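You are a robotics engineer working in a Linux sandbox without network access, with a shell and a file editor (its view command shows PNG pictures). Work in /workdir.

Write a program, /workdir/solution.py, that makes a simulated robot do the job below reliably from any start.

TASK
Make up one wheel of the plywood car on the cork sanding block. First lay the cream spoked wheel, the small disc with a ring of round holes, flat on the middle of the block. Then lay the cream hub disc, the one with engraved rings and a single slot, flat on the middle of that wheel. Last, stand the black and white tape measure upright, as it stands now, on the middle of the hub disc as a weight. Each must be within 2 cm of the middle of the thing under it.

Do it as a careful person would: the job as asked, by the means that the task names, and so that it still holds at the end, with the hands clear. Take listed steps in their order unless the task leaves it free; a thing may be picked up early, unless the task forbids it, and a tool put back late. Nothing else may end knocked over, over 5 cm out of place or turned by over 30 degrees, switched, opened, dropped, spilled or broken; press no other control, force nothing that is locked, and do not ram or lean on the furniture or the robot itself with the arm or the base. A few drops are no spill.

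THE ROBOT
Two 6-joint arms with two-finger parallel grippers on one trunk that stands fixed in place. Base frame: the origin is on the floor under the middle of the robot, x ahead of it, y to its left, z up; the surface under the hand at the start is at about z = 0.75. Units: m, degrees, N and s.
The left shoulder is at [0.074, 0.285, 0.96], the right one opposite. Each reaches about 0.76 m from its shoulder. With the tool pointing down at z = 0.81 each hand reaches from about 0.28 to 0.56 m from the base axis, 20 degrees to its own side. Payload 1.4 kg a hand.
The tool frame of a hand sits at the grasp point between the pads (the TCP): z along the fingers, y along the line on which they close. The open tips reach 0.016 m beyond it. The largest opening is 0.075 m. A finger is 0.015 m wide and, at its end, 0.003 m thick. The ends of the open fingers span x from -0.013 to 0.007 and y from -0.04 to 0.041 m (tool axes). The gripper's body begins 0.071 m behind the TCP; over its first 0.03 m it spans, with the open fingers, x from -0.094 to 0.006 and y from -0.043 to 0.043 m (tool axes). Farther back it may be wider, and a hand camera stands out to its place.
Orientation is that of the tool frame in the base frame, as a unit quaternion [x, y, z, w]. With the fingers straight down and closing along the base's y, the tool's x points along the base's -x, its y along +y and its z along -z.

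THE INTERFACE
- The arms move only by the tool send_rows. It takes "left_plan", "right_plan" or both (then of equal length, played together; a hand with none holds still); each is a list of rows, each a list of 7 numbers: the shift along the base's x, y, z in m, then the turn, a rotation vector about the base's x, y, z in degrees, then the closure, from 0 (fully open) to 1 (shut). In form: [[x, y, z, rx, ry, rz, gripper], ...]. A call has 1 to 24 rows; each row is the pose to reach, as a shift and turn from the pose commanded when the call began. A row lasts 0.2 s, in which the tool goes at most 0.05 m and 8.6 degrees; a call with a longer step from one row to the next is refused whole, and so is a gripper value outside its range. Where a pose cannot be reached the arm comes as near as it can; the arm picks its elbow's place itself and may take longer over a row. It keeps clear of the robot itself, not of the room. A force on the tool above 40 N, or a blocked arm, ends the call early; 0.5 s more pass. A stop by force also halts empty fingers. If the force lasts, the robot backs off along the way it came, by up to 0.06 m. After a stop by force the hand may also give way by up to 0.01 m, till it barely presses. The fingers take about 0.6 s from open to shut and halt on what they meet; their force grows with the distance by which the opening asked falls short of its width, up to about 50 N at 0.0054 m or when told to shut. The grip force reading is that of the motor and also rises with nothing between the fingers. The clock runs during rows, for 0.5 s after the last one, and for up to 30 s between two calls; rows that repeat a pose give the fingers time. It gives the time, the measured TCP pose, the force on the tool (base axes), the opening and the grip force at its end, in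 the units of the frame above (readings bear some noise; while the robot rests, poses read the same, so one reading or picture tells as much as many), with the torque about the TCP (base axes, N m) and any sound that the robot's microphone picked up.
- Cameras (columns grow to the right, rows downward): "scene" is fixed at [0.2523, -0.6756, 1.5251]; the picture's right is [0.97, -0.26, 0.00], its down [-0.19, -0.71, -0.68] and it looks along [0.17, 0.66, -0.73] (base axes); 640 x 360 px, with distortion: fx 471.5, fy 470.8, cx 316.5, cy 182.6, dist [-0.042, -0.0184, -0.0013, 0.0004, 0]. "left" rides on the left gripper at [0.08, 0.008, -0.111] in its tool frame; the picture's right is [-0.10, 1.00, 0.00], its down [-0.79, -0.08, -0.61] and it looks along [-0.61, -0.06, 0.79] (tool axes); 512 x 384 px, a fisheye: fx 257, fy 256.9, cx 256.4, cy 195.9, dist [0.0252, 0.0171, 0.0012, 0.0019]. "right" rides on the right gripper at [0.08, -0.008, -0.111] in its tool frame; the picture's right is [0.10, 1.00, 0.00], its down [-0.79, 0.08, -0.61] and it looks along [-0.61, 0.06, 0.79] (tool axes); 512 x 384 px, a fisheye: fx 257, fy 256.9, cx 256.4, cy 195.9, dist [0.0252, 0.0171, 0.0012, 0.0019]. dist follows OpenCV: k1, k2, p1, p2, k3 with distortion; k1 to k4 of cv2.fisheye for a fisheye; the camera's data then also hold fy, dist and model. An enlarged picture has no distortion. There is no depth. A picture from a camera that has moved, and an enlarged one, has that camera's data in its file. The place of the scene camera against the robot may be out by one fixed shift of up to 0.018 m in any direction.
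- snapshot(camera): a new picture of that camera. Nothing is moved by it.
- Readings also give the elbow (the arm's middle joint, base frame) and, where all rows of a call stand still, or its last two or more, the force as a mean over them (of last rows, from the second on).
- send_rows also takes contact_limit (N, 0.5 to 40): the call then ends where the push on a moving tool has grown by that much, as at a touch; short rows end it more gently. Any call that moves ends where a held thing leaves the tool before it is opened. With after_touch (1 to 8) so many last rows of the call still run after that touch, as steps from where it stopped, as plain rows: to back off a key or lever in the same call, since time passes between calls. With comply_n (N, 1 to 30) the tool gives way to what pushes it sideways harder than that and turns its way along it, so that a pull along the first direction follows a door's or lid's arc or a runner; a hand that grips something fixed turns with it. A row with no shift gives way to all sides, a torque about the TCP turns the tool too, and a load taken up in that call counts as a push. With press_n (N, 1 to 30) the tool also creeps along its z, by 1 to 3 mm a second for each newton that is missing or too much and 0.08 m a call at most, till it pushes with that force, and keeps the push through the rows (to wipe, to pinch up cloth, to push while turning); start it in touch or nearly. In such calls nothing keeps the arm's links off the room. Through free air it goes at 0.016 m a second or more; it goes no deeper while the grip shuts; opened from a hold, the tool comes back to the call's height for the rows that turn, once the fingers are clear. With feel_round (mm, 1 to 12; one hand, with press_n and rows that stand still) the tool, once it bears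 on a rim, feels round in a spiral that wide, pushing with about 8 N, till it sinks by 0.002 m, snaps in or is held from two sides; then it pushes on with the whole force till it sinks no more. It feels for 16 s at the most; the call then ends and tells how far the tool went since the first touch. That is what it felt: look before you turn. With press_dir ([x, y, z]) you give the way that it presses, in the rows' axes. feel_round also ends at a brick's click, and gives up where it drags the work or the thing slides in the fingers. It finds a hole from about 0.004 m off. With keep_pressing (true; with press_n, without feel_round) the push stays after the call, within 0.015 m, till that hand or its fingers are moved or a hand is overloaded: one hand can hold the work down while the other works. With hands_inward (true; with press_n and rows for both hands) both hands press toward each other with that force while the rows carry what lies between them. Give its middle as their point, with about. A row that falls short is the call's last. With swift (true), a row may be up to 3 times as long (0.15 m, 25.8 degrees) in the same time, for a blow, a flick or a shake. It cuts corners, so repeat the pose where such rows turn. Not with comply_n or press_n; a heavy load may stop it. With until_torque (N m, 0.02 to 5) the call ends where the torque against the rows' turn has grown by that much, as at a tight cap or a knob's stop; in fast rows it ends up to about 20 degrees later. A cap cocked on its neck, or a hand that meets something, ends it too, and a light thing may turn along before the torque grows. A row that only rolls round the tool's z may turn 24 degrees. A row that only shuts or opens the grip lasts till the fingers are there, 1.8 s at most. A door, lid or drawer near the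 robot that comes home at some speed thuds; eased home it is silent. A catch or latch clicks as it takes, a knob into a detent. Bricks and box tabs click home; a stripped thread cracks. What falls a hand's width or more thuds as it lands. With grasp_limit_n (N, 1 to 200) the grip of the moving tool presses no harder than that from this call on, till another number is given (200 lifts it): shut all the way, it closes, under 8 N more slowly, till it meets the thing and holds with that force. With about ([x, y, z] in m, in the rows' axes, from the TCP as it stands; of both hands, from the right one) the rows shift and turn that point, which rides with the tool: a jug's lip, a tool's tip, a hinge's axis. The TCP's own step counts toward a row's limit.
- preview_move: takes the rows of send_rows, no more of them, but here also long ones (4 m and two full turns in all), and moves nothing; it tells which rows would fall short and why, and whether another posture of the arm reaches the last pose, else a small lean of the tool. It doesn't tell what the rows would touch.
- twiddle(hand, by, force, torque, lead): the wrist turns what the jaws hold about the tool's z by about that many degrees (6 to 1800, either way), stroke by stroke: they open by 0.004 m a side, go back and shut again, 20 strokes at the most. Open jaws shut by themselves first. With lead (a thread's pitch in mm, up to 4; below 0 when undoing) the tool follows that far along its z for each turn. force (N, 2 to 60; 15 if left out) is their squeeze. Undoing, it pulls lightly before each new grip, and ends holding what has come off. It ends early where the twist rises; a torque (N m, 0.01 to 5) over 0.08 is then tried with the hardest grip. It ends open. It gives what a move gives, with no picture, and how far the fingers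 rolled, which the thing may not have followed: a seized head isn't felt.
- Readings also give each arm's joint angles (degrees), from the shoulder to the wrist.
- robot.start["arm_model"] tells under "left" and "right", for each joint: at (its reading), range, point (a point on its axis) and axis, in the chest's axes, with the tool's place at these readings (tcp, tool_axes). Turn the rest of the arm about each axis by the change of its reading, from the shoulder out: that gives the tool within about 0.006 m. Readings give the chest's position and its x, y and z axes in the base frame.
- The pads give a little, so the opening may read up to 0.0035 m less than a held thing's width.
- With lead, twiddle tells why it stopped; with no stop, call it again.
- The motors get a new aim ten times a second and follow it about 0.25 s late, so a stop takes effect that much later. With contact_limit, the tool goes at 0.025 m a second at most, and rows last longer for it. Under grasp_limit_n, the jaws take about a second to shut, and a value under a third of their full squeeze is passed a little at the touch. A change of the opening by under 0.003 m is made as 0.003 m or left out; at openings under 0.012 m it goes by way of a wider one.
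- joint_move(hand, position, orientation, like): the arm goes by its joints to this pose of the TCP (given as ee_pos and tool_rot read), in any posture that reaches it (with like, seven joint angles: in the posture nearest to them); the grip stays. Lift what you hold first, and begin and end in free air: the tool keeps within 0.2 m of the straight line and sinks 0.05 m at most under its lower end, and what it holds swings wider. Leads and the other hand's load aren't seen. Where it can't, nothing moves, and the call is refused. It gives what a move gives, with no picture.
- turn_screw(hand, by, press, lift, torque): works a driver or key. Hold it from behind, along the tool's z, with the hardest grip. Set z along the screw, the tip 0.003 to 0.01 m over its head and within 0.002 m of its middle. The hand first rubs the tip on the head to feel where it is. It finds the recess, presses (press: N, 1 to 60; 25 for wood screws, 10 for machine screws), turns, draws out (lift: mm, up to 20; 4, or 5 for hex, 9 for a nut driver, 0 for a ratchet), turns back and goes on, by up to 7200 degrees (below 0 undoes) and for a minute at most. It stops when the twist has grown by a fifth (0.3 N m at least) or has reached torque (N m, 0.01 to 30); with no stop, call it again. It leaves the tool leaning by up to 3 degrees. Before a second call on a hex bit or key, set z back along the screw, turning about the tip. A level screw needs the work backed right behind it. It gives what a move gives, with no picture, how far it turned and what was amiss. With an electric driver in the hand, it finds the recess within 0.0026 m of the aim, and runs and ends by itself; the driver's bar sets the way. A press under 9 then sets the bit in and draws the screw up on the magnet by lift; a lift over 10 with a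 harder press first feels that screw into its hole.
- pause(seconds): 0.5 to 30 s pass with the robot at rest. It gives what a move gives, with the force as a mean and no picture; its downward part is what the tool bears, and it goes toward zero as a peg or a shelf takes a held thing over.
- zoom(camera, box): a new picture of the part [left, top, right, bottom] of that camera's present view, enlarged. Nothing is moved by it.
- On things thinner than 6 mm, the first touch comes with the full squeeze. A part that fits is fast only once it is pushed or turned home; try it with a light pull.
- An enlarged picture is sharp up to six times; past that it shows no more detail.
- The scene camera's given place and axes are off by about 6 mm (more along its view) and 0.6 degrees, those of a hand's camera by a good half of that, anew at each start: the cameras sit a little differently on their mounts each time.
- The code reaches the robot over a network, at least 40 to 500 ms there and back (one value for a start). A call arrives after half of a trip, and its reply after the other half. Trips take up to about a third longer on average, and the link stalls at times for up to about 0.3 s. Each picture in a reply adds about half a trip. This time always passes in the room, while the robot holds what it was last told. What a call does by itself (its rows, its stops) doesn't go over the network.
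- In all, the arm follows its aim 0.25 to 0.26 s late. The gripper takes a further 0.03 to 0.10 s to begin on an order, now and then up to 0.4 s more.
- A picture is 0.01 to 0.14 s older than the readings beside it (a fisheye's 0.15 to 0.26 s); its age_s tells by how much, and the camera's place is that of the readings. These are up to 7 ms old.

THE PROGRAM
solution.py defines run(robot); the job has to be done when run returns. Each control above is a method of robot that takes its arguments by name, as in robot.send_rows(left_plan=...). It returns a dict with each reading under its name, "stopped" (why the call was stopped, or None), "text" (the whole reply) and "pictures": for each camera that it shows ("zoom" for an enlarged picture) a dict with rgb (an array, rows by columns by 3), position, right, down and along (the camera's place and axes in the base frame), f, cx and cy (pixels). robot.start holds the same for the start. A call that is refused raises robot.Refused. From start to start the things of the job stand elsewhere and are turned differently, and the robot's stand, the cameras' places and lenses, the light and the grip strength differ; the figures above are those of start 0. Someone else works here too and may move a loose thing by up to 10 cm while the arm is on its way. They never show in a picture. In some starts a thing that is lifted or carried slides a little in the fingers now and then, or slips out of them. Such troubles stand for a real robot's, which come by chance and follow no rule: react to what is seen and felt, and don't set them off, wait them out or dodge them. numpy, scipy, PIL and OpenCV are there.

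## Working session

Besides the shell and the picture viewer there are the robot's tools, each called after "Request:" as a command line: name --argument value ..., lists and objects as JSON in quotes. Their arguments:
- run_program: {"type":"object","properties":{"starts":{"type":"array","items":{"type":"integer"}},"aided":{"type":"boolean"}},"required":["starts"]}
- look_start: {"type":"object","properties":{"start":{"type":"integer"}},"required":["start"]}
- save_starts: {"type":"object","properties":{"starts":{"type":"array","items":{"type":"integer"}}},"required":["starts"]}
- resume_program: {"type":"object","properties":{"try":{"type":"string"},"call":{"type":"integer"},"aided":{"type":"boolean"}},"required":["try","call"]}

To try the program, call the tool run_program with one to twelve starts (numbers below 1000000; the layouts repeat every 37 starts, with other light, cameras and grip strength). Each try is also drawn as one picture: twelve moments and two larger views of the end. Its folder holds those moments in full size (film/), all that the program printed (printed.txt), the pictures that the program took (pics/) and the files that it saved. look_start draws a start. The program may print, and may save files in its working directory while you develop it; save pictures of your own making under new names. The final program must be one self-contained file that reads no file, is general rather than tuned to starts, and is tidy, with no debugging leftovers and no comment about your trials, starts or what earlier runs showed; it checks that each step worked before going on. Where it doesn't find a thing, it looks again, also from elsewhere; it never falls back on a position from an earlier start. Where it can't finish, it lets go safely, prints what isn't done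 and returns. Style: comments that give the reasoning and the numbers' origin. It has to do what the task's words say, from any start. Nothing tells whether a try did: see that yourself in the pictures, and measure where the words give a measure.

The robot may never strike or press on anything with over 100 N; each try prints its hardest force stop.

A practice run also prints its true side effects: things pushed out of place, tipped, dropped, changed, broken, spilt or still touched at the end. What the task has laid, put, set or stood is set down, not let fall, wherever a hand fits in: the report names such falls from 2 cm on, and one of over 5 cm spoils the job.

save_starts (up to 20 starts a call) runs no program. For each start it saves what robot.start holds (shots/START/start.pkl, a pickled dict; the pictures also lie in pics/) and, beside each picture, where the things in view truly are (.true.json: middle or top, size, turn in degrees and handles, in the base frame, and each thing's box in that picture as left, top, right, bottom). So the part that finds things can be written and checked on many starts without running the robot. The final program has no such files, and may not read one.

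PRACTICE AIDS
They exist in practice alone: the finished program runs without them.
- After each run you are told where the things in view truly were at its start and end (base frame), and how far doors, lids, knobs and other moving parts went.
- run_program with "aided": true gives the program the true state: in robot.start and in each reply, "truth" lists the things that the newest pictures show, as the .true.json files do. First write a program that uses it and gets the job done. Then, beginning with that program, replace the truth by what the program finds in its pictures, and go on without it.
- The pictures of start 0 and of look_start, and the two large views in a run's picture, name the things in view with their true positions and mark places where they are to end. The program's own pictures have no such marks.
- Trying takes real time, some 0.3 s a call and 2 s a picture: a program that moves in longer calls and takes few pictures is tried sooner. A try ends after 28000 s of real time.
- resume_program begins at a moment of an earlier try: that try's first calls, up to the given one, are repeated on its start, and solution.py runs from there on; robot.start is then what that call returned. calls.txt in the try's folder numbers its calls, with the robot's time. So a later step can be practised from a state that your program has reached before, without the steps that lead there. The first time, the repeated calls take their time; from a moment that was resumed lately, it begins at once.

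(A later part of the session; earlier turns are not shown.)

```bash
cd /workdir; mkdir -p src; cat > src/a_head.py <<'E'
"""Stack the spoked wheel, the hub disc and the tape measure on the cork sanding block.

The discs are 3 mm thick, so they are pinched by their rims with both fingertips resting on
the mat. That needs the hand level to about a degree, while its readings are 2 to 6 degrees
out. So every close picture of a disc, whose outline gives its place and its plane, goes into
a running calibration of that arm, and every grasp and release is aimed by the hand's own
camera just before it is made. Lengths are in m, angles in degrees unless they are joints'.
"""
from collections import namedtuple

import cv2
import numpy as np
from scipy import ndimage
from scipy.optimize import least_squares, minimize
from scipy.spatial.transform import Rotation

WHEEL, HUB, BLOCK, TAPE = "spoked wheel", "hub disc", "sanding block", "tape measure"

# The table's height is the one given for the robot; the things' sizes are measured.
TABLE = 0.75
PLY = 0.003
RADIUS = {WHEEL: 0.01537, HUB: 0.01515}
BLOCK_SIZE = np.array([0.110, 0.062, 0.030])
TAPE_SIZE = np.array([0.072, 0.032, 0.067])

# The gripper in its tool frame, from its data sheet: a fingertip ends in a flat edge along x.
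OPENING = 0.075
TIP_Z = 0.016
TIP_X = 0.006  # the corner of that edge which faces the hand's camera
UP = np.array([0.0, 0.0, 1.0])

Pose = namedtuple("Pose", "point yaw lean")  # TCP; lean tips the fingers about the closing line


class Trouble(Exception):
    """A step did not come off; its text says what was seen or felt."""


def unit(v):
    return v / np.linalg.norm(v, axis=-1, keepdims=True)


def turned(matrices, vectors):
    return np.einsum("...ij,...j->...i", matrices, vectors)


def tool_axes(yaw, lean):
    """The tool's axes with the closing line level; at 0, 0 the fingers point straight down."""
    angles = np.stack(np.broadcast_arrays(yaw, 180.0 - np.asarray(lean)), -1)
    return Rotation.from_euler("ZY", angles, degrees=True).as_matrix()


def heading(yaw):
    return np.array([np.cos(np.radians(yaw)), np.sin(np.radians(yaw)), 0.0])


def apart(a, b):
    """Distance as seen from above."""
    return float(np.hypot(a[0] - b[0], a[1] - b[1]))


def grid(*axes):
    return np.stack(np.meshgrid(*axes, indexing="ij"), -1).reshape(-1, len(axes))


E
cat > src/c_arm.py <<'E'
# ---------------------------------------------------------------------------- an arm


class Arm:
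    """One arm: its kinematics, its calibration, and moves to true poses."""

    JOINTS = [0, 1, 3, 4, 5, 6]  # the third of the seven readings is a dummy
    # How far each joint at least trails its command through friction (three quarters of
    # the usual lag, so that adding it never overshoots).
    LAG = np.radians([0.14, 0.6, 0.3, 0.22, 0.1, 0.15])
    # Expected size of the errors: joint zeros (mostly at the wrist), a shift of the whole
    # arm, and the turn and shift of the camera on its mount.
    SPREAD = np.r_[np.radians([0.7, 0.7, 0.7, 4, 4, 4]), [0.007] * 3,
                   np.radians([0.4] * 3), [0.003] * 3]

    def __init__(self, robot, side):
        self.robot, self.side = robot, side
        start = robot.start
        model, chest = start["arm_model"][side], np.array(start["chest position"])
        self.q_model = np.radians(model["at"])[self.JOINTS]
        self.pivots = np.array(model["point"])[self.JOINTS] + chest
        self.axes = unit(np.array(model["axis"])[self.JOINTS])
        self.tcp = np.array(model["tcp"]) + chest
        self.tool = Rotation.from_matrix(np.array(model["tool_axes"]).T).as_matrix()
        # Keep 3 degrees off the joints' ends, and the elbow bent: a straight arm is unsteady.
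        self.limits = np.radians(np.array(model["range"])[self.JOINTS] + [3, -3])
        self.limits[2, 0] = np.radians(28)
        self.neutral = self.q_model * [0, 1, 1, 1, 1, 0]
        self.errors = np.zeros(len(self.SPREAD))
        self.sightings, self.tip_rays = [], None
        self.gap = OPENING
        self.note(start)
        self.q_aim = self.q.copy()

    # -- kinematics

    def chain(self, q):
        """TCP, tool axes, Jacobian and joint places for rows of joint angles."""
        rot, shift = np.tile(np.eye(3), (len(q), 1, 1)), np.zeros((len(q), 3))
        axes, pivots = [], []
        for axis, pivot, angle in zip(self.axes, self.pivots, (q - self.q_model).T):
            axes.append(rot @ axis)
            pivots.append(rot @ pivot + shift)
            rot = rot @ Rotation.from_rotvec(np.outer(angle, axis)).as_matrix()
            shift = pivots[-1] - rot @ pivot
        point = rot @ self.tcp + shift
        axes, pivots = np.stack(axes, 1), np.stack(pivots, 1)
        jacobian = np.concatenate([np.cross(axes, point[:, None] - pivots), axes], 2)
        return point, rot @ self.tool, jacobian.transpose(0, 2, 1), pivots

    def true_chain(self, q, errors=None):
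        """The same with the calibration; it leaves the TCP's start place nearly as read."""
        errors = self.errors if errors is None else errors
        point, rot, jacobian, pivots = self.chain(np.vstack([q, self.q_model]) + errors[:6])
        shift = errors[6:9] + self.tcp - point[-1]
        return point[:-1] + shift, rot[:-1], jacobian[:-1], pivots[:-1] + shift

    def solve(self, points, rots, chain, seed=None):
        """Joint angles for rows of poses, and which are reached. Place goes before turn."""
        q = np.tile(self.neutral if seed is None else seed, (len(points), 1))
        low, high = self.limits.T if seed is None else (seed - 0.1, seed + 0.1)
        weights = np.array([1, 1, 1, 0.05, 0.05, 0.05])
        for _ in range(40):
            point, rot, jacobian, _ = chain(q)
            turn = Rotation.from_matrix(rots @ rot.transpose(0, 2, 1)).as_rotvec()
            miss, jacobian = np.c_[points - point, turn] * weights, jacobian * weights[:, None]
            if np.abs(miss).max() < 1e-6:
                break
            push = np.einsum("nij,ni->nj", jacobian, miss)
            free = ~(((q <= low) & (push < 0)) | ((q >= high) & (push > 0)))
            jacobian = jacobian * free[:, None]
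            normal = jacobian.transpose(0, 2, 1) @ jacobian + 2e-5 * np.eye(6)
            step = np.linalg.solve(normal, (push * free)[..., None])[..., 0]
            step /= np.maximum(1, np.abs(step).max(1, keepdims=True) / 0.3)
            q = np.clip(q + step, low, high)
        return q, np.abs(miss).max(1) < 1e-4

    def joints_for(self, poses):
        points, yaws, leans = (np.array(column, float) for column in zip(*poses))
        return self.solve(points, tool_axes(yaws, leans), self.true_chain)

    def frame(self):
        """The true TCP and tool axes."""
        point, rot, _, _ = self.true_chain(self.q[None])
        return point[0], rot[0]

    def pose(self):
        point, rot = self.frame()
        yaw = np.degrees(np.arctan2(-rot[0, 1], rot[1, 1]))
        return Pose(point, yaw, np.degrees(np.arctan2(rot[:, 2] @ heading(yaw), -rot[2, 2])))

    def note(self, reply):
        """Take in the readings; the pose is read more finely than the joint angles are."""
        self.reply = reply
        rot = Rotation.from_quat(reply[self.side + "_tool_rot"]).as_matrix()
        seed = np.radians(reply[self.side + "_joint angles"])[self.JOINTS]
        point = np.array(reply[self.side + "_ee_pos"])
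        self.q = self.solve(point[None], rot[None], self.chain, seed)[0][0]
        self.width = reply[self.side + "_gripper_width"]

    # -- calibration

    def mounted(self, picture):
        """The picture's camera in the tool frame, as read."""
        point, rot, _, _ = self.chain(self.q[None])
        return rot[0].T @ (picture["position"] - point[0]), rot[0].T @ camera_axes(picture)

    def cameras(self, q, places, rots, errors=None):
        """True places and axes of the camera for rows of joint angles and read mounts."""
        errors = self.errors if errors is None else errors
        point, rot, _, _ = self.true_chain(q, errors)
        mount = Rotation.from_rotvec(errors[9:12]).as_matrix()
        return point + turned(rot, places + errors[12:15]), rot @ mount @ rots

    def calibrate(self):
        """Fit the errors so that the discs seen lie level, each at its height and in one
        place, and so that the fingertips are where the camera sees them."""
        spots = sorted({s.spot for s in self.sightings})
        if spots:
            q, places, rots, middles, normals, heights, blur, spot = (
                np.array(column) for column in zip(*self.sightings))
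            member = np.equal.outer(spot, spots).astype(float)

        def misfit(scaled):
            errors, parts = scaled * self.SPREAD, [scaled]
            if self.tip_rays is not None:
                place, rays, corners = self.tip_rays
                rays = Rotation.from_rotvec(errors[9:12]).apply(rays)
                parts.append(np.cross(corners - place - errors[12:15], rays).ravel() / 1e-4)
            if spots:
                place, rot = self.cameras(q, places, rots, errors)
                seen = place + turned(rot, middles)
                means = member.T @ seen / member.sum(0)[:, None]
                # The joints' play leaves some 0.6 mm that no calibration takes up.
                parts += [(seen - member @ means)[:, :2].ravel() / 6e-4,
                          (seen[:, 2] - heights) / 6e-4,
                          (turned(rot, normals)[:, :2] / blur[:, None]).ravel()]
            return np.concatenate(parts)

        fit = least_squares(misfit, self.errors / self.SPREAD, loss="soft_l1", f_scale=3)
        self.errors = fit.x * self.SPREAD

    # -- moves

    def play(self, aims, rest=1):
        """Send the arm through rows of joint angles, as shifts and turns of the tool."""
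        path = [self.q_aim]
        for aim in aims:
            point, rot, _, _ = self.chain(np.array([path[-1], aim]))
            turn = np.degrees(Rotation.from_matrix(rot[1] @ rot[0].T).magnitude())
            # A row may go 0.05 m and 8.6 degrees; leave room for the curve between two aims.
            count = int(max(np.linalg.norm(point[1] - point[0]) / 0.042, turn / 7)) + 1
            path += list(np.linspace(path[-1], aim, count + 1)[1:])
        path += [path[-1]] * rest
        for first in range(0, len(path) - 1, 20):  # 20 rows keep a call's turn under 180 degrees
            part = np.array(path[first:first + 21])
            point, rot, _, _ = self.chain(part)
            turns = Rotation.from_matrix(rot[1:] @ rot[0].T).as_rotvec(degrees=True)
            rows = np.c_[point[1:] - point[0], turns, np.full(len(turns), 1 - self.gap / OPENING)]
            self.note(self.robot.send_rows(**{self.side + "_plan": rows.tolist()}))
            if self.reply["stopped"]:
                self.q_aim = self.q.copy()  # after a stop the command lies about at the tool
                raise Trouble(f"the {self.side} arm {self.reply['stopped']}")
            self.q_aim = part[-1]

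    def glide(self, *poses, speed=0.15):
        """Go along straight lines through the poses, leading each joint by its lag."""
        steps, last = [], self.pose()
        for pose in poses:
            turn = np.hypot(pose.yaw - last.yaw, pose.lean - last.lean)
            count = int(max(np.linalg.norm(pose.point - last.point) / (0.2 * speed), turn / 6)) + 1
            steps += [Pose(*(a + (b - a) * share for a, b in zip(last, pose)))
                      for share in np.linspace(0, 1, count + 1)[1:]]
            last = pose
        q = self.joints_for(steps)[0]
        change = np.diff(np.vstack([self.q, q]), axis=0)
        lead = self.LAG * np.clip(change / np.radians(0.1), -1, 1)
        self.play(q + lead)
        return q[-1]

    def settle(self, pose, within=0.001, speed=0.15):
        """Go there, then work off what friction has left, joint by joint."""
        goal = self.glide(pose, speed=speed)
        point, rot, _, _ = self.true_chain(goal[None])
        for _ in range(6):
            now, axes = self.frame()
            turn = np.degrees(Rotation.from_matrix(axes @ rot[0].T).magnitude())
            if np.linalg.norm(now - point[0]) < within and turn < 500 * within:  # 0.5 degrees a mm
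                break
            miss = goal - self.q
            way = np.sign(miss)
            pushed = goal + way * np.maximum(way * (self.q_aim - self.q), self.LAG)
            self.play([np.where(np.abs(miss) > np.radians(0.04), pushed, self.q_aim)])

    def sink(self, depth):
        """Put the command lower by that much; on a surface each mm presses with about 0.5 N."""
        point, rot, _, _ = self.true_chain(self.q_aim[None])
        depths = np.linspace(0, depth, int(abs(depth) / 0.004) + 2)[1:]
        points = point - np.outer(depths, UP)
        self.play(self.solve(points, np.repeat(rot, len(points), 0), self.true_chain, self.q_aim)[0])

    def jaws(self, gap):
        self.gap = gap
        self.play([self.q_aim], rest=2)


Sighting = namedtuple("Sighting", "q place rot middle normal height blur spot")


E
cat > src/b_vis.py <<'E'
# ---------------------------------------------------------------------------- pictures


def camera_axes(picture):
    axes = np.array([picture["right"], picture["down"], picture["along"]], float).T
    return Rotation.from_matrix(axes).as_matrix()


class View:
    """A picture with its camera. A hand's view follows that arm's calibration as it improves."""

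    def __init__(self, picture, arm=None):
        self.picture, self.arm = picture, arm
        self.rgb = np.asarray(picture["rgb"], np.float32)[..., :3]
        self.focal = np.array([picture["f"], picture.get("fy", picture["f"])], float)
        self.centre = np.array([picture["cx"], picture["cy"]], float)
        if arm:
            self.q, self.width, self.mount = arm.q.copy(), arm.width, arm.mounted(picture)

    def camera(self):
        if not self.arm:
            return np.array(self.picture["position"], float), camera_axes(self.picture)
        place, rot = self.arm.cameras(self.q[None], self.mount[0][None], self.mount[1][None])
        return place[0], rot[0]

    def lens(self, points):
        """Pixels of points in the camera's frame, by OpenCV's lens models."""
        x, y, z = np.moveaxis(points, -1, 0)
        model, k = self.picture.get("model"), self.picture.get("dist")
        if model == "fisheye":
            r = np.hypot(x, y) + 1e-12
            angle = np.minimum(np.arctan2(r, z), 1.5)
            scale = angle * np.polyval([k[3], k[2], k[1], k[0], 1], angle ** 2) / r
            x, y = x * scale, y * scale
        else:
            x, y = x / np.maximum(z, 1e-6), y / np.maximum(z, 1e-6)
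            if k is not None:
                r2 = np.minimum(x * x + y * y, 1.5)  # the polynomial folds back beyond the picture
                scale = np.polyval([k[4], k[1], k[0], 1], r2)
                x, y = (x * scale + 2 * k[2] * x * y + k[3] * (r2 + 2 * x * x),
                        y * scale + 2 * k[3] * x * y + k[2] * (r2 + 2 * y * y))
        return np.stack([x, y], -1) * self.focal + self.centre

    def pixels(self, points):
        place, rot = self.camera()
        return self.lens((points - place) @ rot)


def sample(image, pixels):
    return ndimage.map_coordinates(image, [pixels[..., 1], pixels[..., 0]], order=1, mode="nearest")


def circle(normal, count):
    """Unit vectors round a normal."""
    a = unit(np.cross(normal, [0.0, 1.0, 0.0]))
    angles = np.linspace(0, 2 * np.pi, count, endpoint=False)[:, None]
    return np.cos(angles) * a + np.sin(angles) * np.cross(normal, a)


def fit_rim(view, middle, normal, radius):
    """Middle and normal (camera frame) of a cream disc's top face from its outline, and the
    share of the rim that bears them out."""
    cream = cv2.GaussianBlur(view.rgb.min(2), (0, 0), 0.8)  # mat, cork and burnt rim are all darker
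    first, tilts = normal, circle(normal, 4)[:2]
    for reach in (0.13, 0.08, 0.05):
        scale = view.focal[0] / np.linalg.norm(middle)  # pixels a metre at the disc
        spokes, steps = circle(normal, 180), np.linspace(-1, 1, 61)
        radii = radius + steps * max(reach * radius, 2 / scale)
        profiles = sample(cream, view.lens(middle + radii[:, None] * spokes[:, None]))
        fall = np.maximum(-np.gradient(profiles, axis=1), 0)
        # The rim is the first strong fall from the inside; beyond it may lie another disc.
        strong = fall > 0.4 * fall.max(1, keepdims=True)
        runs = np.cumsum(strong & ~np.c_[np.zeros(len(strong), bool), strong[:, :-1]], axis=1)
        fall = fall * (strong & (runs == 1))
        found = fall.sum(1) > 0.12 * np.median(profiles[:, 0])
        if found.sum() < 60:
            return middle, normal, 0.0
        edge = (fall @ radii)[found] / fall.sum(1)[found]
        rays = middle + edge[:, None] * spokes[found]

        def misfit(x):
            n = unit(first + x[3:] @ tilts)
            hits = rays * ((x[:3] @ n) / (rays @ n))[:, None]
            return np.r_[(np.linalg.norm(hits - x[:3], axis=1) - radius) * scale, x[3:] * 3]

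        fit = least_squares(misfit, np.r_[middle, tilts @ normal], loss="cauchy",
                            f_scale=max(0.3, 0.1 * reach * radius * scale), x_scale=[1, 1, 1, 10, 10])
        middle, normal = fit.x[:3], unit(first + fit.x[3:] @ tilts)
    return middle, normal, np.sum(np.abs(fit.fun[:-2]) < max(0.5, 1.2e-4 * scale)) / len(spokes)


def tip_rays(view):
    """Rays (tool frame) to the near corners of the two pads, or None unless both stand
    against the mat."""
    red, _, blue = np.moveaxis(cv2.GaussianBlur(view.rgb, (0, 0), 0.8), -1, 0)
    place, rot = view.mount
    corners = np.array([[TIP_X, side * view.width / 2, TIP_Z] for side in (-1, 1)])
    rays = []
    for corner in corners:
        guess = view.lens((corner - place) @ rot)
        # Up and inward in the picture, the pad's corner is the finger's farthest point.
        way = unit(view.lens((corner + [0.002, -0.001 * np.sign(corner[1]), 0] - place) @ rot) - guess)
        reach = 0.012 * view.focal[0] / np.linalg.norm(corner - place)  # four times the mount's error
        offsets = np.arange(-reach, reach, 0.25)
        pixels = guess + offsets[:, None, None] * way + offsets[:, None] * np.array([-way[1], way[0]])
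        blues = sample(blue - red, pixels)
        level = (np.percentile(blues, 3) + np.median(blues)) / 2
        labels, _ = ndimage.label(blues < level)
        sizes = np.bincount(labels.ravel())
        sizes[0] = 0
        along, across = np.nonzero(labels == sizes.argmax())
        if np.median(blues) < 60 or not 0.01 < len(along) / labels.size < 0.45:
            return None
        end = along >= along.max() - 2
        pixel = pixels[along[end], across[end]].mean(0)
        if np.linalg.norm(pixel - guess) > 0.8 * reach:
            return None
        rays.append(unit(rot @ np.r_[(pixel - view.centre) / view.focal, 1]))
    return place, np.array(rays), corners


E
cat > dev/logwrap.py <<'E'


# ==== DEV ONLY
import pickle as _pickle, traceback as _tb
class _Log:
    def __init__(s, robot):
        s._r = robot; s.start = robot.start; s.Refused = robot.Refused; s.log = [("start", {}, robot.start)]
    def __getattr__(s, n):
        f = getattr(s._r, n)
        def g(**k):
            r = f(**k); s.log.append((n, k, r)); return r
        return g
_run = run
def run(robot):
    np.set_printoptions(precision=2, suppress=True, linewidth=200)
    L = _Log(robot)
    try:
        _run(L)
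    except Exception:
        print("CRASH", _tb.format_exc()); raise
    finally:
        _pickle.dump(L.log, open("log.pkl", "wb"))
        print("\n" * 1500)
E
cat > tmp/x1.py <<'E'
def zoom(robot, arm, points, margin=8):
    v = View(robot.start["pictures"][arm.side], arm); v.mount = arm.mount0
    px = v.pixels(np.array(points)); lo, hi = px.min(0) - margin, px.max(0) + margin
    c, half = (lo + hi) / 2, max(43, (hi - lo).max() / 2)
    c = np.clip(c, half, np.array([512, 384]) - half)
    box = [int(round(x)) for x in np.r_[c - half, c + half]]
    return View(robot.zoom(camera=arm.side, box=box)["pictures"]["zoom"], arm)
def crude(view, P, r):
    place, rot = view.camera(); n = rot.T @ UP
    w = view.rgb.min(2); m = (w > 0.7 * np.percentile(w, 99.5)).astype(np.uint8)
    cs, _ = cv2.findContours(m, cv2.RETR_EXTERNAL, cv2.CHAIN_APPROX_NONE); best = None
    for c in cs:
        if cv2.contourArea(c) < 800: continue
        d = np.c_[(c[:, 0] - view.centre) / view.focal, np.ones(len(c))]
        X = d * ((P[2] - place[2]) / (d @ n))[:, None]; mid = X.mean(0); rr = np.linalg.norm(X - mid, axis=1)
        s = rr.std() / rr.mean() + abs(rr.mean() / r - 1) * 0.3 + 2*apart(place + rot @ mid, P)
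        if best is None or s < best[0]: best = (s, mid * r / rr.mean())
    return fit_rim(view, best[1], n, r)
def sight(robot, arm, name, P, add=True, rng=0.03):
    v = zoom(robot, arm, P + rng * circle(UP, 8))
    mid, n, ok = crude(v, P, RADIUS[name])
    if add and ok > 0.6:
        arm.sightings.append(Sighting(v.q, *v.mount, mid, n, P[2], np.radians(0.12), name)); arm.calibrate()
    place, rot = v.camera(); W = place + rot @ mid; p, R = arm.frame()
    print(f"  see {name} ok {ok:.2f}", W * 1000, "tilt", np.degrees(rot @ n)[:2], "tool", R.T @ (W - p) * 1000, "tips over table", [round(1000*((p + R @ [TIP_X, s * arm.width / 2, TIP_Z] - W) @ (rot @ n) + PLY), 2) for s in (-1, 1)], "w", arm.width)
    return W
def tips(robot, arm):
    p, R = arm.frame()
    v = zoom(robot, arm, [p + R @ [TIP_X, s * 0.047, TIP_Z] for s in (-1, 1)])
    t = tip_rays(v)
    if t is not None:
        arm.tip_rays = t; arm.calibrate()
    print("tips", t is not None, arm.errors[12:] * 1000)
def pinch_pose(W, yaw, lean, back, lift=0.0):
    R = tool_axes(yaw, lean); corner = np.r_[W[:2], W[2] - PLY + lift] - back * heading(yaw)
    return Pose(corner - R @ [TIP_X, 0, TIP_Z], yaw, lean)
def rep(arm, pose, tag):
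    q = arm.pose(); print(tag, "miss", (q.point - pose.point) * 1000, round(q.yaw - pose.yaw, 2), round(q.lean - pose.lean, 2), "t", arm.reply["time_s"], "F", arm.reply[arm.side + "_ft_force"])
def setup(robot):
    arms = {s: Arm(robot, s) for s in ("left", "right")}
    for s, a in arms.items(): a.mount0 = a.mounted(robot.start["pictures"][s])
    T = {t["name"]: np.array(t["centre"]) for t in robot.start["truth"]}
    return arms, T
E
cat > tmp/x2.py <<'E'
def run(robot):
    arms, T = setup(robot); a = arms["right"]
    arms["left"].glide(Pose(np.array([0.27, 0.42, 0.95]), 20, 0))
    a.glide(Pose(np.array([0.40, -0.3, 0.92]), 0, 0)); tips(robot, a)
    W = np.r_[T[WHEEL][:2], 0.753]
    a.glide(pinch_pose(W, -20, 5, 0.005, 0.09)); W = sight(robot, a, WHEEL, W, rng=0.05)
    for lean, back in [(0, 0.0055), (0, 0.001), (0, 0.009), (0, -0.002), (0, 0.012), (12, 0.003), (25, 0.0025), (25, 0.0), (25, 0.005)]:
        print("=== lean", lean, "back", back)
        W[2] = 0.753
        a.gap = 0.046
        P = pinch_pose(W, -20, lean, back, 0.03); a.glide(P); W = sight(robot, a, WHEEL, W)
        P = pinch_pose(W, -20, lean, back, 0.008); a.settle(P, speed=0.05); rep(a, P, "low")
        P = pinch_pose(W, -20, lean, back, 0.0); a.glide(P, speed=0.015); rep(a, P, "touch")
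        a.sink(0.007); rep(a, P, "sunk"); sight(robot, a, WHEEL, W, add=False)
        a.jaws(0.0); print("  grip", a.width, a.reply["right_grip_force"])
        try:
            a.glide(P._replace(point=P.point + 0.015 * UP), speed=0.04)
            sight(robot, a, WHEEL, W + 0.015 * UP, add=False)
            a.settle(P._replace(point=P.point + 0.001 * UP), speed=0.03); rep(a, P, "down")
        except Trouble as e: print("TROUBLE", e)
        a.jaws(0.046); a.glide(P._replace(point=P.point + 0.03 * UP))
    print(np.degrees(a.errors[:6]), a.errors[6:9] * 1000)
E
cat src/a_head.py src/b_vis.py src/c_arm.py tmp/x1.py tmp/x2.py dev/logwrap.py > solution.py; python3 - <<'E'
import pickle,solution as S,numpy as np,time
np.set_printoptions(precision=2,suppress=True)
class R: start=pickle.load(open('shots/25/start.pkl','rb'))
a=S.Arm(R,'right'); print(a.pose()); t=time.time()
print(a.joints_for([S.Pose(np.array([0.4,-0.2,0.77]),y,0) for y in (-90,0,90,130)]+[S.Pose(np.array([0.6,-0.2,0.77]),0,0)]),time.time()-t)
for run in ('005_start4','005_start25'):
    L=pickle.load(open(f'runs/{run}/log.pkl','rb')); R.start=L[0][2]; a=S.Arm(R,'right'); k=0
    for n,kw,r in L:
        if 'right_ee_pos' in r: a.note(r)
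        if n=='zoom':
            k+=1
            if k in(5,6):
                a.tip_rays=S.tip_rays(S.View(r['pictures']['zoom'],a)); a.calibrate(); print(a.tip_rays is not None,a.width,np.degrees(a.errors[9:12]),a.errors[12:]*1000)
E
```

```text
Pose(point=array([ 0.29, -0.16,  1.  ]), yaw=np.float64(0.22814519694545096), lean=np.float64(-0.34306407002905037))
(array([[ 0.16,  0.56,  2.  ,  0.57,  1.57,  1.73],
       [ 0.25,  0.72,  1.73,  0.7 ,  1.57,  0.26],
       [ 0.4 ,  0.63,  1.88,  0.63,  1.57, -1.17],
       [ 0.41,  0.55,  2.03,  0.56,  1.57, -1.86],
       [ 0.17,  1.32,  0.49,  1.1 ,  1.57,  0.18]]), array([ True,  True,  True,  True, False])) 0.007823705673217773
True 0.0451 [ 0.07 -0.03 -0.01] [-4.79 -0.59  7.12]
True 0.0 [ 0.04 -0.04  0.03] [-0.86 -1.07 -0.43]
False 0.075 [0. 0. 0.] [0. 0. 0.]
True 0.045 [ 0.06  0.04 -0.17] [-0.16  1.    1.92]
```

Request:
run_program --starts '[4,25]' --aided true

```text
start 4: the program ran to its end; ended at 209 s after 190 calls; force stops 0; side effects: none; picture: runs/006_start4/film.png
truly, at the start (base frame, m): spoked wheel middle [0.386, -0.152, 0.751], turned -30.0 degrees; sanding block middle [0.383, -0.037, 0.765], turned 37.0 degrees; hub disc middle [0.481, -0.012, 0.751], turned 34.0 degrees; tape measure middle [0.398, 0.055, 0.783], turned 0.0 degrees; side panel middle [0.585, 0.09, 0.807], turned 18.0 degrees; dashboard middle [0.566, 0.041, 0.751], turned -109.0 degrees; windscreen frame middle [0.585, 0.118, 0.789], turned 108.0 degrees; side panel middle [0.58, 0.106, 0.757], turned 18.0 degrees; steering wheel middle [0.588, 0.104, 0.771], turned 108.0 degrees; console rib middle [0.59, 0.04, 0.751], turned -99.0 degrees; bulkhead middle [0.608, 0.098, 0.78], turned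 108.0 degrees; wing mirror middle [0.566, 0.189, 0.751], turned 40.0 degrees; wing mirror middle [0.605, -0.04, 0.751], turned -116.0 degrees; seat side middle [0.592, -0.076, 0.751], turned -68.0 degrees; axle bar middle [0.624, -0.002, 0.751], turned -102.0 degrees; belly plate middle [0.622, 0.173, 0.751], turned -78.0 degrees
truly, at the end (base frame, m): spoked wheel middle [0.39, -0.143, 0.751], turned -11.0 degrees; sanding block middle [0.383, -0.037, 0.765], turned 37.0 degrees; hub disc middle [0.481, -0.012, 0.751], turned 34.0 degrees; tape measure middle [0.398, 0.055, 0.783], turned 0.0 degrees; seat side middle [0.592, -0.076, 0.751], turned -68.0 degrees; axle bar middle [0.58, -0.25, 0.751], turned -90.0 degrees; wing mirror middle [0.605, -0.04, 0.751], turned -116.0 degrees; dashboard middle [0.566, 0.041, 0.751], turned -109.0 degrees; nose panel middle [0.631, -0.25, 0.751], turned -90.0 degrees; console rib middle [0.59, 0.04, 0.751], turned -99.0 degrees; cross brace middle [0.649, -0.059, 0.753], turned -105.0 degrees; axle bar middle [0.624, -0.002, 0.751], turned -102.0 degrees; seat side middle [0.64, -0.032, 0.751], turned -135.0 degrees; rear bumper middle [0.579, -0.35, 0.751], turned -90.0 degrees; cross strip middle [0.659, -0.055, 0.758], turned -108.0 degrees; side panel middle [0.585, 0.09, 0.807], turned 18.0 degrees
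1.01 0.39] tool [ 8.37  0.79 16.35] tips over table [np.float64(4.2), np.float64(4.47)] w 0.0285
down miss [2.4  0.85 5.03] 0.13 0.39 t 183.3 F [-5.0, -2.0, 21.1]
=== lean 25 back 0.005
  see spoked wheel ok 1.00 [ 380.9  -160.46  753.33] tilt [-0.06 -0.03] tool [14.16  1.08 39.7 ] tips over table [np.float64(28.04), np.float64(27.84)] w 0.0454
low miss [0.11 0.15 0.68] 0.18 0.14 t 192.0 F [3.6, 0.6, -1.5]
touch miss [0.52 0.4  5.66] 0.04 0.26 t 193.5 F [-2.6, -1.1, 7.0]
sunk miss [0.71 0.19 5.7 ] 0.18 0.25 t 194.8 F [-5.9, -2.5, 12.8]
  see spoked wheel ok 1.00 [ 380.38 -162.11  754.49] tilt [0.07 0.08] tool [ 2.69 -2.21 19.27] tips over table [np.float64(4.46), np.float64(4.64)] w 0.0451
  grip 0.0291 54.1
  see spoked wheel ok 0.82 [ 375.43 -161.72  761.39] tilt [1.77 0.38] tool [ 3.8   0.18 18.54] tips over table [np.float64(4.21), np.float64(4.42)] w 0.0291
down miss [2.92 0.9  5.29] 0.06 0.49 t 205.9 F [-5.3, -1.7, 23.2]
[ 0.01 -1.12  5.1  -8.97  0.5   2.47] [ 0.    0.   -1.59]

start 25: the program crashed; ended at 136 s after 133 calls; force stops 1, the hardest at 45 N; side effects: none; picture: runs/006_start25/film.png
truly, at the start (base frame, m): spoked wheel middle [0.413, -0.216, 0.751], turned -20.0 degrees; sanding block middle [0.382, -0.098, 0.765], turned -97.0 degrees; hub disc middle [0.471, -0.009, 0.751], turned 82.0 degrees; tape measure middle [0.436, 0.047, 0.783], turned 0.0 degrees; side panel middle [0.585, 0.09, 0.807], turned 18.0 degrees; dashboard middle [0.566, 0.041, 0.751], turned -109.0 degrees; windscreen frame middle [0.585, 0.118, 0.789], turned 108.0 degrees; side panel middle [0.58, 0.106, 0.757], turned 18.0 degrees; steering wheel middle [0.588, 0.104, 0.771], turned 108.0 degrees; console rib middle [0.59, 0.04,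 0.751], turned -99.0 degrees; bulkhead middle [0.608, 0.098, 0.78], turned 108.0 degrees; wing mirror middle [0.605, -0.04, 0.751], turned -116.0 degrees; seat side middle [0.592, -0.076, 0.751], turned -68.0 degrees; axle bar middle [0.624, -0.002, 0.751], turned -102.0 degrees; belly plate middle [0.622, 0.173, 0.751], turned -78.0 degrees; bonnet middle [0.628, 0.168, 0.76], turned -89.0 degrees
truly, at the end (base frame, m): spoked wheel middle [0.321, -0.183, 0.751], turned 78.0 degrees; sanding block middle [0.382, -0.097, 0.765], turned -96.0 degrees; hub disc middle [0.471, -0.009, 0.751], turned 82.0 degrees; tape measure middle [0.436, 0.047, 0.783], turned 0.0 degrees; wood chip middle [0.478, -0.076, 0.751], turned -102.0 degrees; axle bar middle [0.58, -0.25, 0.751], turned -90.0 degrees; floor plate middle [0.597, -0.099, 0.754], turned -123.0 degrees; seat side middle [0.592, -0.076, 0.751], turned -68.0 degrees; nose panel middle [0.631, -0.25, 0.751], turned -90.0 degrees; rear bumper middle [0.579, -0.35, 0.751], turned -90.0 degrees; wing mirror middle [0.605, -0.04, 0.751], turned -116.0 degrees; cross brace middle [0.649, -0.059, 0.753], turned -105.0 degrees; dashboard middle [0.566, 0.041, 0.751], turned -109.0 degrees; seat side middle [0.64, -0.032, 0.751], turned -135.0 degrees; cross strip middle [0.659, -0.055, 0.758], turned -108.0 degrees; axle bar middle [0.624, -0.002, 0.751], turned -102.0 degrees
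sured one






























































































































































































































































































































































































































































































































































































































































































































































































































































































































































































































































































































































































































































































































































































































































































































































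Traceback (most recent call last):
  File "solution.py", line 478, in run
    _run(L)
    ~~~~^^^
  File "solution.py", line 450, in run
    P = pinch_pose(W, -20, lean, back, 0.008); a.settle(P, speed=0.05); rep(a, P, "low")
                                               ~~~~~~~~^^^^^^^^^^^^^^^
  File "solution.py", line 369, in settle
    goal = self.glide(pose, speed=speed)
  File "solution.py", line 364, in glide
    self.play(q + lead)
    ~~~~~~~~~^^^^^^^^^^
  File "solution.py", line 349, in play
    raise Trouble(f"the {self.side} arm {self.reply['stopped']}")
<run_path>.Trouble: the right arm stopped in row 11 (right hand): the force on the tool passed its limit at 45 N (the readings are from after the stop); the commanded pose is now the measured one
```

```bash
cd /workdir; for r in runs/006*; do echo $r; grep -v '^$' $r/printed.txt | cut -c1-200; done
```

```text
runs/006_start25
tips True [-0.74  1.16  1.99]
  see spoked wheel ok 1.00 [ 417.59 -220.95  752.97] tilt [0. 0.] tool [  7.63  -6.9  108.6 ] tips over table [np.float64(93.48), np.float64(97.37)] w 0.075
=== lean 0 back 0.0055
  see spoked wheel ok 1.00 [ 418.51 -221.12  752.74] tilt [ 0.07 -0.01] tool [-0.25 -0.15 43.75] tips over table [np.float64(30.82), np.float64(30.57)] w 0.046
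low miss [-0.79  0.18 -0.52] -0.01 -0.06 t 13.2 F [3.4, 0.9, -1.0]
touch miss [0.34 0.49 4.44] -0.0 0.14 t 14.6 F [-1.6, 0.0, 4.7]
sunk miss [0.55 0.38 4.23] -0.12 0.03 t 15.8 F [-4.5, -1.4, 7.1]
  see spoked wheel ok 1.00 [ 418.92 -220.97  752.75] tilt [0.28 0.08] tool [ 0.57 -0.31 17.22] tips over table [np.float64(4.08), np.float64(4.32)] w 0.046
  grip 0.0288 56.9
  see spoked wheel ok 0.43 [ 481.17 -241.71  677.12] tilt [26.26 -9.65] tool [-69.16   4.76  99.7 ] tips over table [np.float64(40.74), np.float64(40.49)] w 0.0288
down miss [1.84 1.3  4.75] 0.14 0.55 t 25.7 F [3.0, 0.5, 2.3]
=== lean 0 back 0.001
  see spoked wheel ok 1.00 [ 419.   -221.68  752.84] tilt [0.05 0.02] tool [ 3.79 -0.75 44.3 ] tips over table [np.float64(31.23), np.float64(31.37)] w 0.046
low miss [ 0.62 -0.1  -0.35] -0.05 0.13 t 35.5 F [-0.3, 0.6, 2.4]
touch miss [-0.38  0.23  4.61] 0.06 0.03 t 36.8 F [2.3, 0.4, 4.5]
sunk miss [-0.38  0.23  4.41] 0.06 0.03 t 38.0 F [0.5, -0.5, 6.7]
  see spoked wheel ok 1.00 [ 418.58 -220.67  752.68] tilt [ 0.25 -0.03] tool [ 5.31  0.69 17.58] tips over table [np.float64(4.49), np.float64(4.65)] w 0.046
  grip 0.0288 57.3
  see spoked wheel ok 0.00 [ 426.61 -226.84  736.  ] tilt [ 0. -0.] tool [-9.62  1.55 41.  ] tips over table [np.float64(28.42), np.float64(28.15)] w 0.0288
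down miss [-0.68 -0.08  3.84] 0.05 -0.28 t 47.8 F [-4.2, -1.3, 11.1]
=== lean 0 back 0.009
  see spoked wheel ok 1.00 [ 418.09 -221.2   752.83] tilt [-0.04 -0.04] tool [-0.41  3.9  43.89] tips over table [np.float64(31.02), np.float64(30.74)] w 0.0457
low miss [-0.07  0.57 -0.52] 0.12 0.12 t 56.9 F [-0.9, -1.1, 0.6]
touch miss [ 1.17 -0.14  4.64] -0.01 0.46 t 58.3 F [-4.2, -0.3, 6.0]
sunk miss [ 1.17 -0.14  4.54] -0.01 0.46 t 59.5 F [-2.3, -0.4, 7.9]
  see spoked wheel ok 0.00 [ 452.29 -229.3   699.88] tilt [-0.  0.] tool [-36.19   3.57  70.79] tips over table [np.float64(57.35), np.float64(57.52)] w 0.0457
  grip 0.029 57.2
  see spoked wheel ok 0.43 [ 430.29 -228.59  740.76] tilt [ 9.18 -8.17] tool [-20.35  -0.    37.38] tips over table [np.float64(20.13), np.float64(17.56)] w 0.029
down miss [-0.35 -0.04  3.92] 0.11 -0.08 t 69.5 F [0.2, -0.3, 13.3]
=== lean 0 back -0.002
  see spoked wheel ok 1.00 [ 417.86 -222.6   753.18] tilt [0.08 0.13] tool [ 9.57 -4.09 44.96] tips over table [np.float64(31.79), np.float64(32.25)] w 0.046
low miss [ 0.77 -0.09 -0.16] -0.07 0.25 t 78.5 F [0.9, -0.7, -1.7]
touch miss [0.61 0.03 4.31] -0.07 0.7 t 79.8 F [-2.6, -2.1, 3.8]
sunk miss [0.61 0.03 4.11] -0.07 0.7 t 81.0 F [-4.7, -1.4, 7.7]
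  see spoked wheel ok 1.00 [ 418.18 -220.61  752.93] tilt [ 0.27 -0.09] tool [ 9.16  1.69 17.25] tips over table [np.float64(4.23), np.float64(4.36)] w 0.046
  grip 0.0 42.0
  see spoked wheel ok 0.00 [ 420.5  -204.04  785.16] tilt [ 0. -0.] tool [ 9.11 21.56 -6.53] tips over table [np.float64(-19.39), np.float64(-19.39)] w 0.0
down miss [ 0.41 -0.19  3.61] -0.07 0.03 t 91.1 F [2.8, -1.1, 11.7]
=== lean 0 back 0.012
  see spoked wheel ok 0.00 [ 412.98 -209.4   787.91] tilt [ 0. -0.] tool [ 1.3  12.06  6.37] tips over table [np.float64(-6.83), np.float64(-6.55)] w 0.0462
low miss [ 0.22 -0.13 -0.65] 0.04 0.26 t 102.4 F [5.0, 1.2, -1.1]
touch miss [-0.21 -0.52 -0.76] 0.04 0.15 t 103.8 F [-0.5, -0.4, 0.9]
sunk miss [ 1.35  0.1  -7.33] 0.04 0.26 t 104.9 F [0.3, 0.4, 1.9]
  see spoked wheel ok 0.00 [ 389.67 -194.96  826.38] tilt [-0.  0.] tool [ 21.92   5.1  -32.9 ] tips over table [np.float64(-45.85), np.float64(-45.81)] w 0.0462
  grip 0.0 43.7
  see spoked wheel ok 0.00 [ 411.04 -186.43  817.5 ] tilt [-0.  0.] tool [ 2.78 22.47 -4.94] tips over table [np.float64(-17.83), np.float64(-17.83)] w 0.0
down miss [-0.63  0.09  0.74] 0.04 0.15 t 110.6 F [-3.2, -0.7, 0.5]
=== lean 12 back 0.003
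  see spoked wheel ok 0.00 [ 403.22 -192.    790.27] tilt [-0. -0.] tool [15.04 14.02  2.14] tips over table [np.float64(-8.65), np.float64(-8.73)] w 0.046
low miss [-0.52  0.3   0.03] 0.15 0.06 t 119.9 F [3.8, 2.3, -2.3]
touch miss [-1.23 -1.28 -0.57] -0.02 -0.07 t 121.3 F [-0.5, -0.2, 2.0]
sunk miss [-0.05 -1.79 -8.53] -0.01 0.02 t 122.5 F [0.5, 0.6, 2.5]
  see spoked wheel ok 0.00 [ 389.13 -180.47  819.3 ] tilt [-0.  0.] tool [ 11.98   7.65 -26.75] tips over table [np.float64(-37.49), np.float64(-37.61)] w 0.046
  grip 0.0 39.4
  see spoked wheel ok 0.00 [ 370.96 -167.84  844.54] tilt [0. 0.] tool [ 30.66  12.79 -33.98] tips over table [np.float64(-40.72), np.float64(-40.72)] w 0.0
down miss [-0.54 -0.09  0.39] -0.09 -0.14 t 129.1 F [-0.2, -0.6, 0.7]
=== lean 25 back 0.0025
  see spoked wheel ok 0.00 [ 706.3  -207.7   418.59] tilt [-0.  0.] tool [-108.3    86.43  467.92] tips over table [np.float64(364.2), np.float64(364.45)] w 0.046
CRASH Traceback (most recent call last):
  File "solution.py", line 478, in run
    _run(L)
    ~~~~^^^
  File "solution.py", line 450, in run
    P = pinch_pose(W, -20, lean, back, 0.008); a.settle(P, speed=0.05); rep(a, P, "low")
                                               ~~~~~~~~^^^^^^^^^^^^^^^
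  File "solution.py", line 369, in settle
    goal = self.glide(pose, speed=speed)
  File "solution.py", line 364, in glide
    self.play(q + lead)
    ~~~~~~~~~^^^^^^^^^^
  File "solution.py", line 349, in play
    raise Trouble(f"the {self.side} arm {self.reply['stopped']}")
<run_path>.Trouble: the right arm stopped in row 11 (right hand): the force on the tool passed its limit at 45 N (the readings are from after the stop); the commanded pose is now the measured one
Traceback (most recent call last):
  File "solution.py", line 478, in run
    _run(L)
    ~~~~^^^
  File "solution.py", line 450, in run
    P = pinch_pose(W, -20, lean, back, 0.008); a.settle(P, speed=0.05); rep(a, P, "low")
                                               ~~~~~~~~^^^^^^^^^^^^^^^
  File "solution.py", line 369, in settle
    goal = self.glide(pose, speed=speed)
  File "solution.py", line 364, in glide
    self.play(q + lead)
    ~~~~~~~~~^^^^^^^^^^
  File "solution.py", line 349, in play
    raise Trouble(f"the {self.side} arm {self.reply['stopped']}")
<run_path>.Trouble: the right arm stopped in row 11 (right hand): the force on the tool passed its limit at 45 N (the readings are from after the stop); the commanded pose is now the measured one
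runs/006_start4
tips True [-4.7  -0.31  9.21]
  see spoked wheel ok 1.00 [ 388.18 -162.12  752.97] tilt [0. 0.] tool [ 13.69 -14.21 109.24] tips over table [np.float64(94.73), np.float64(98.91)] w 0.0749
=== lean 0 back 0.0055
  see spoked wheel ok 1.00 [ 388.62 -162.03  752.84] tilt [ 0.08 -0.02] tool [-0.32  2.17 43.8 ] tips over table [np.float64(31.19), np.float64(30.49)] w 0.0461
low miss [-1.2  -0.05  0.  ] 0.01 -0.18 t 17.7 F [0.4, -0.5, -1.7]
touch miss [-0.36 -0.18  5.52] 0.01 0.0 t 19.2 F [-3.2, -0.3, 5.2]
sunk miss [-0.36 -0.39  5.42] -0.11 0.0 t 20.5 F [-2.4, -1.2, 7.9]
  see spoked wheel ok 0.37 [ 406.91 -161.58  721.64] tilt [-16.27 -13.07] tool [-16.72   7.13  49.63] tips over table [np.float64(47.94), np.float64(33.71)] w 0.0458
  grip 0.0294 54.3
  see spoked wheel ok 0.00 [ 403.95 -166.66  735.01] tilt [-0. -0.] tool [-16.33   2.69  45.09] tips over table [np.float64(32.19), np.float64(32.14)] w 0.0294
down miss [0.43 0.01 5.18] 0.01 -0.11 t 31.6 F [-1.7, -2.3, 16.6]
=== lean 0 back 0.001
  see spoked wheel ok 1.00 [ 388.97 -162.85  753.15] tilt [0.08 0.02] tool [ 3.4  -0.38 42.66] tips over table [np.float64(29.62), np.float64(29.68)] w 0.0464
low miss [-0.57  0.31 -0.08] 0.05 0.04 t 37.1 F [-1.3, -0.3, 1.2]
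touch miss [-0.57  0.64  5.06] 0.16 -0.05 t 38.6 F [-3.3, -0.4, 4.1]
sunk miss [-0.69  0.7   4.8 ] 0.18 -0.31 t 39.9 F [-2.0, -1.0, 8.1]
  see spoked wheel ok 1.00 [ 388.8  -162.55  753.05] tilt [0.17 0.08] tool [ 4.29 -0.19 17.92] tips over table [np.float64(4.87), np.float64(4.99)] w 0.0461
  grip 0.0291 54.4
  see spoked wheel ok 0.30 [ 402.11 -163.22  735.45] tilt [-16.07 -11.2 ] tool [-9.16  5.1  43.7 ] tips over table [np.float64(37.56), np.float64(29.47)] w 0.0291
down miss [-0.25  0.29  4.73] 0.05 0.02 t 51.0 F [1.3, 0.4, 15.5]
=== lean 0 back 0.009
  see spoked wheel ok 1.00 [ 388.4  -161.33  752.9 ] tilt [-0.07  0.05] tool [-2.36  0.96 44.37] tips over table [np.float64(31.29), np.float64(31.61)] w 0.0461
low miss [-0.3  -0.31 -1.12] -0.31 -0.01 t 63.0 F [-1.5, -0.7, 1.0]
touch miss [-0.92 -0.19  5.43] -0.06 -0.12 t 64.5 F [-2.4, -0.5, 3.7]
sunk miss [-0.93 -0.33  5.3 ] -0.07 -0.25 t 65.7 F [0.1, -0.8, 8.4]
  see spoked wheel ok 1.00 [ 388.61 -161.87  752.86] tilt [0.1  0.09] tool [-4.23  0.19 18.32] tips over table [np.float64(5.3), np.float64(5.4)] w 0.0461
  grip 0.0294 54.2
  see spoked wheel ok 0.43 [ 392.63 -161.5   749.69] tilt [10.03 -6.38] tool [-7.94  1.48 29.56] tips over table [np.float64(14.31), np.float64(12.97)] w 0.0294
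down miss [0.95 0.41 5.13] 0.17 -0.32 t 76.9 F [1.0, 0.3, 11.8]
=== lean 0 back -0.002
  see spoked wheel ok 1.00 [ 389.53 -161.77  753.22] tilt [ 0.07 -0.01] tool [ 6.1   0.53 43.11] tips over table [np.float64(30.05), np.float64(30.16)] w 0.0464
low miss [ 0.71  0.27 -0.24] -0.05 0.05 t 84.6 F [-1.1, -0.2, -1.5]
touch miss [1.43 0.58 4.87] -0.05 0.25 t 86.0 F [2.2, 0.4, 4.0]
sunk miss [1.53 0.43 4.75] -0.04 0.1 t 87.3 F [0.1, 0.1, 6.7]
  see spoked wheel ok 1.00 [ 389.53 -161.57  753.09] tilt [0.12 0.04] tool [ 9.39 -0.85 17.86] tips over table [np.float64(4.71), np.float64(5.04)] w 0.0461
  grip 0.0282 54.3
  see spoked wheel ok 0.00 [ 306.32 -147.57  880.77] tilt [ 0. -0.] tool [  90.32  -13.64 -100.33] tips over table [np.float64(-113.78), np.float64(-113.78)] w 0.0272
down miss [-0.41  0.59  4.93] 0.19 -0.09 t 98.4 F [-2.9, -1.7, 14.4]
=== lean 0 back 0.012
  see spoked wheel ok 1.00 [ 385.95 -159.13  753.06] tilt [ 0.01 -0.06] tool [-1.63  1.88 42.37] tips over table [np.float64(29.49), np.float64(29.24)] w 0.0461
low miss [ 0.3  -0.18 -0.62] -0.16 -0.14 t 105.2 F [-3.0, -0.8, 1.2]
touch miss [-0.49  0.27  5.02] -0.05 -0.03 t 106.6 F [0.1, -0.5, 3.8]
sunk miss [-0.49  0.17  5.02] -0.05 -0.03 t 107.9 F [-1.0, -0.8, 7.9]
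  see spoked wheel ok 1.00 [ 386.21 -159.78  752.97] tilt [0.03 0.11] tool [-7.01 -0.54 18.1 ] tips over table [np.float64(5.02), np.float64(5.2)] w 0.0458
  grip 0.0291 54.4
  see spoked wheel ok 0.18 [ 407.99 -166.38  720.67] tilt [ 1.97 -0.19] tool [-29.82   2.09  58.4 ] tips over table [np.float64(44.17), np.float64(44.45)] w 0.0291
down miss [0.32 0.17 4.66] 0.06 0.09 t 119.0 F [1.9, -0.8, 15.2]
=== lean 12 back 0.003
  see spoked wheel ok 1.00 [ 387.49 -159.4   753.18] tilt [-0.14  0.01] tool [ 4.9   0.45 43.24] tips over table [np.float64(29.55), np.float64(29.44)] w 0.0461
low miss [-0.86  0.37  0.25] -0.17 -0.32 t 125.0 F [0.6, 0.3, 1.3]
touch miss [-0.97  0.59  4.86] -0.06 -0.32 t 126.5 F [-1.2, 0.1, 5.7]
sunk miss [-0.98  0.59  4.75] 0.07 -0.32 t 127.7 F [-1.9, -1.0, 9.3]
  see spoked wheel ok 1.00 [ 387.42 -160.48  752.98] tilt [-0.05  0.08] tool [ 1.98 -1.3  18.85] tips over table [np.float64(4.92), np.float64(5.04)] w 0.0458
  grip 0.0291 54.0
  see spoked wheel ok 0.81 [ 385.91 -160.11  760.77] tilt [ 0.31 -0.08] tool [ 2.28 -0.01 18.86] tips over table [np.float64(5.05), np.float64(5.03)] w 0.0291
down miss [1.33 0.99 4.83] 0.16 -0.29 t 138.7 F [-7.0, -2.9, 14.9]
=== lean 25 back 0.0025
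  see spoked wheel ok 1.00 [ 386.37 -159.44  753.48] tilt [-0.14  0.01] tool [10.96  2.7  41.57] tips over table [np.float64(28.37), np.float64(28.35)] w 0.0461
low miss [ 0.5   0.22 -0.25] -0.01 0.16 t 145.7 F [-3.8, -2.6, 1.7]
touch miss [-0.22  0.    4.84] -0.01 -0.05 t 147.2 F [-1.7, -0.6, 6.8]
sunk miss [-0.13 -0.1   4.78] -0.01 0.06 t 148.4 F [-3.5, -1.7, 12.1]
  see spoked wheel ok 1.00 [ 385.81 -160.07  753.79] tilt [-0.03  0.07] tool [ 4.57 -0.61 18.3 ] tips over table [np.float64(4.49), np.float64(4.46)] w 0.0458
  grip 0.0291 54.2
  see spoked wheel ok 0.82 [ 382.87 -160.96  762.42] tilt [0.66 0.5 ] tool [ 4.73  0.16 17.95] tips over table [np.float64(4.16), np.float64(4.29)] w 0.0291
down miss [2.72 0.36 4.39] -0.18 0.69 t 159.5 F [-4.9, -1.3, 17.7]
=== lean 25 back 0.0
  see spoked wheel ok 1.00 [ 385.93 -160.5   753.27] tilt [-0.04  0.06] tool [14.79  1.6  41.55] tips over table [np.float64(29.75), np.float64(30.0)] w 0.0461
low miss [ 0.04 -0.1  -0.2 ] 0.05 0.34 t 169.4 F [2.3, 1.1, -1.9]
touch miss [-0.68 -0.85  5.41] -0.02 -0.03 t 170.8 F [-3.6, -0.9, 6.9]
sunk miss [-0.48 -1.04  5.38] 0.06 0.0 t 172.1 F [-4.7, -2.7, 12.0]
  see spoked wheel ok 0.99 [ 385.1  -160.43  754.31] tilt [0.01 0.01] tool [ 7.21  1.03 16.9 ] tips over table [np.float64(4.47), np.float64(4.2)] w 0.0458
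  grip 0.0285 54.1
  see spoked wheel ok 0.84 [ 381.31 -160.36  762.38] tilt [1.01 0.39] tool [ 8.37  0.79 16.35] tips over table [np.float64(4.2), np.float64(4.47)] w 0.0285
down miss [2.4  0.85 5.03] 0.13 0.39 t 183.3 F [-5.0, -2.0, 21.1]
=== lean 25 back 0.005
  see spoked wheel ok 1.00 [ 380.9  -160.46  753.33] tilt [-0.06 -0.03] tool [14.16  1.08 39.7 ] tips over table [np.float64(28.04), np.float64(27.84)] w 0.0454
low miss [0.11 0.15 0.68] 0.18 0.14 t 192.0 F [3.6, 0.6, -1.5]
touch miss [0.52 0.4  5.66] 0.04 0.26 t 193.5 F [-2.6, -1.1, 7.0]
sunk miss [0.71 0.19 5.7 ] 0.18 0.25 t 194.8 F [-5.9, -2.5, 12.8]
  see spoked wheel ok 1.00 [ 380.38 -162.11  754.49] tilt [0.07 0.08] tool [ 2.69 -2.21 19.27] tips over table [np.float64(4.46), np.float64(4.64)] w 0.0451
  grip 0.0291 54.1
  see spoked wheel ok 0.82 [ 375.43 -161.72  761.39] tilt [1.77 0.38] tool [ 3.8   0.18 18.54] tips over table [np.float64(4.21), np.float64(4.42)] w 0.0291
down miss [2.92 0.9  5.29] 0.06 0.49 t 205.9 F [-5.3, -1.7, 23.2]
[ 0.01 -1.12  5.1  -8.97  0.5   2.47] [ 0.    0.   -1.59]
```

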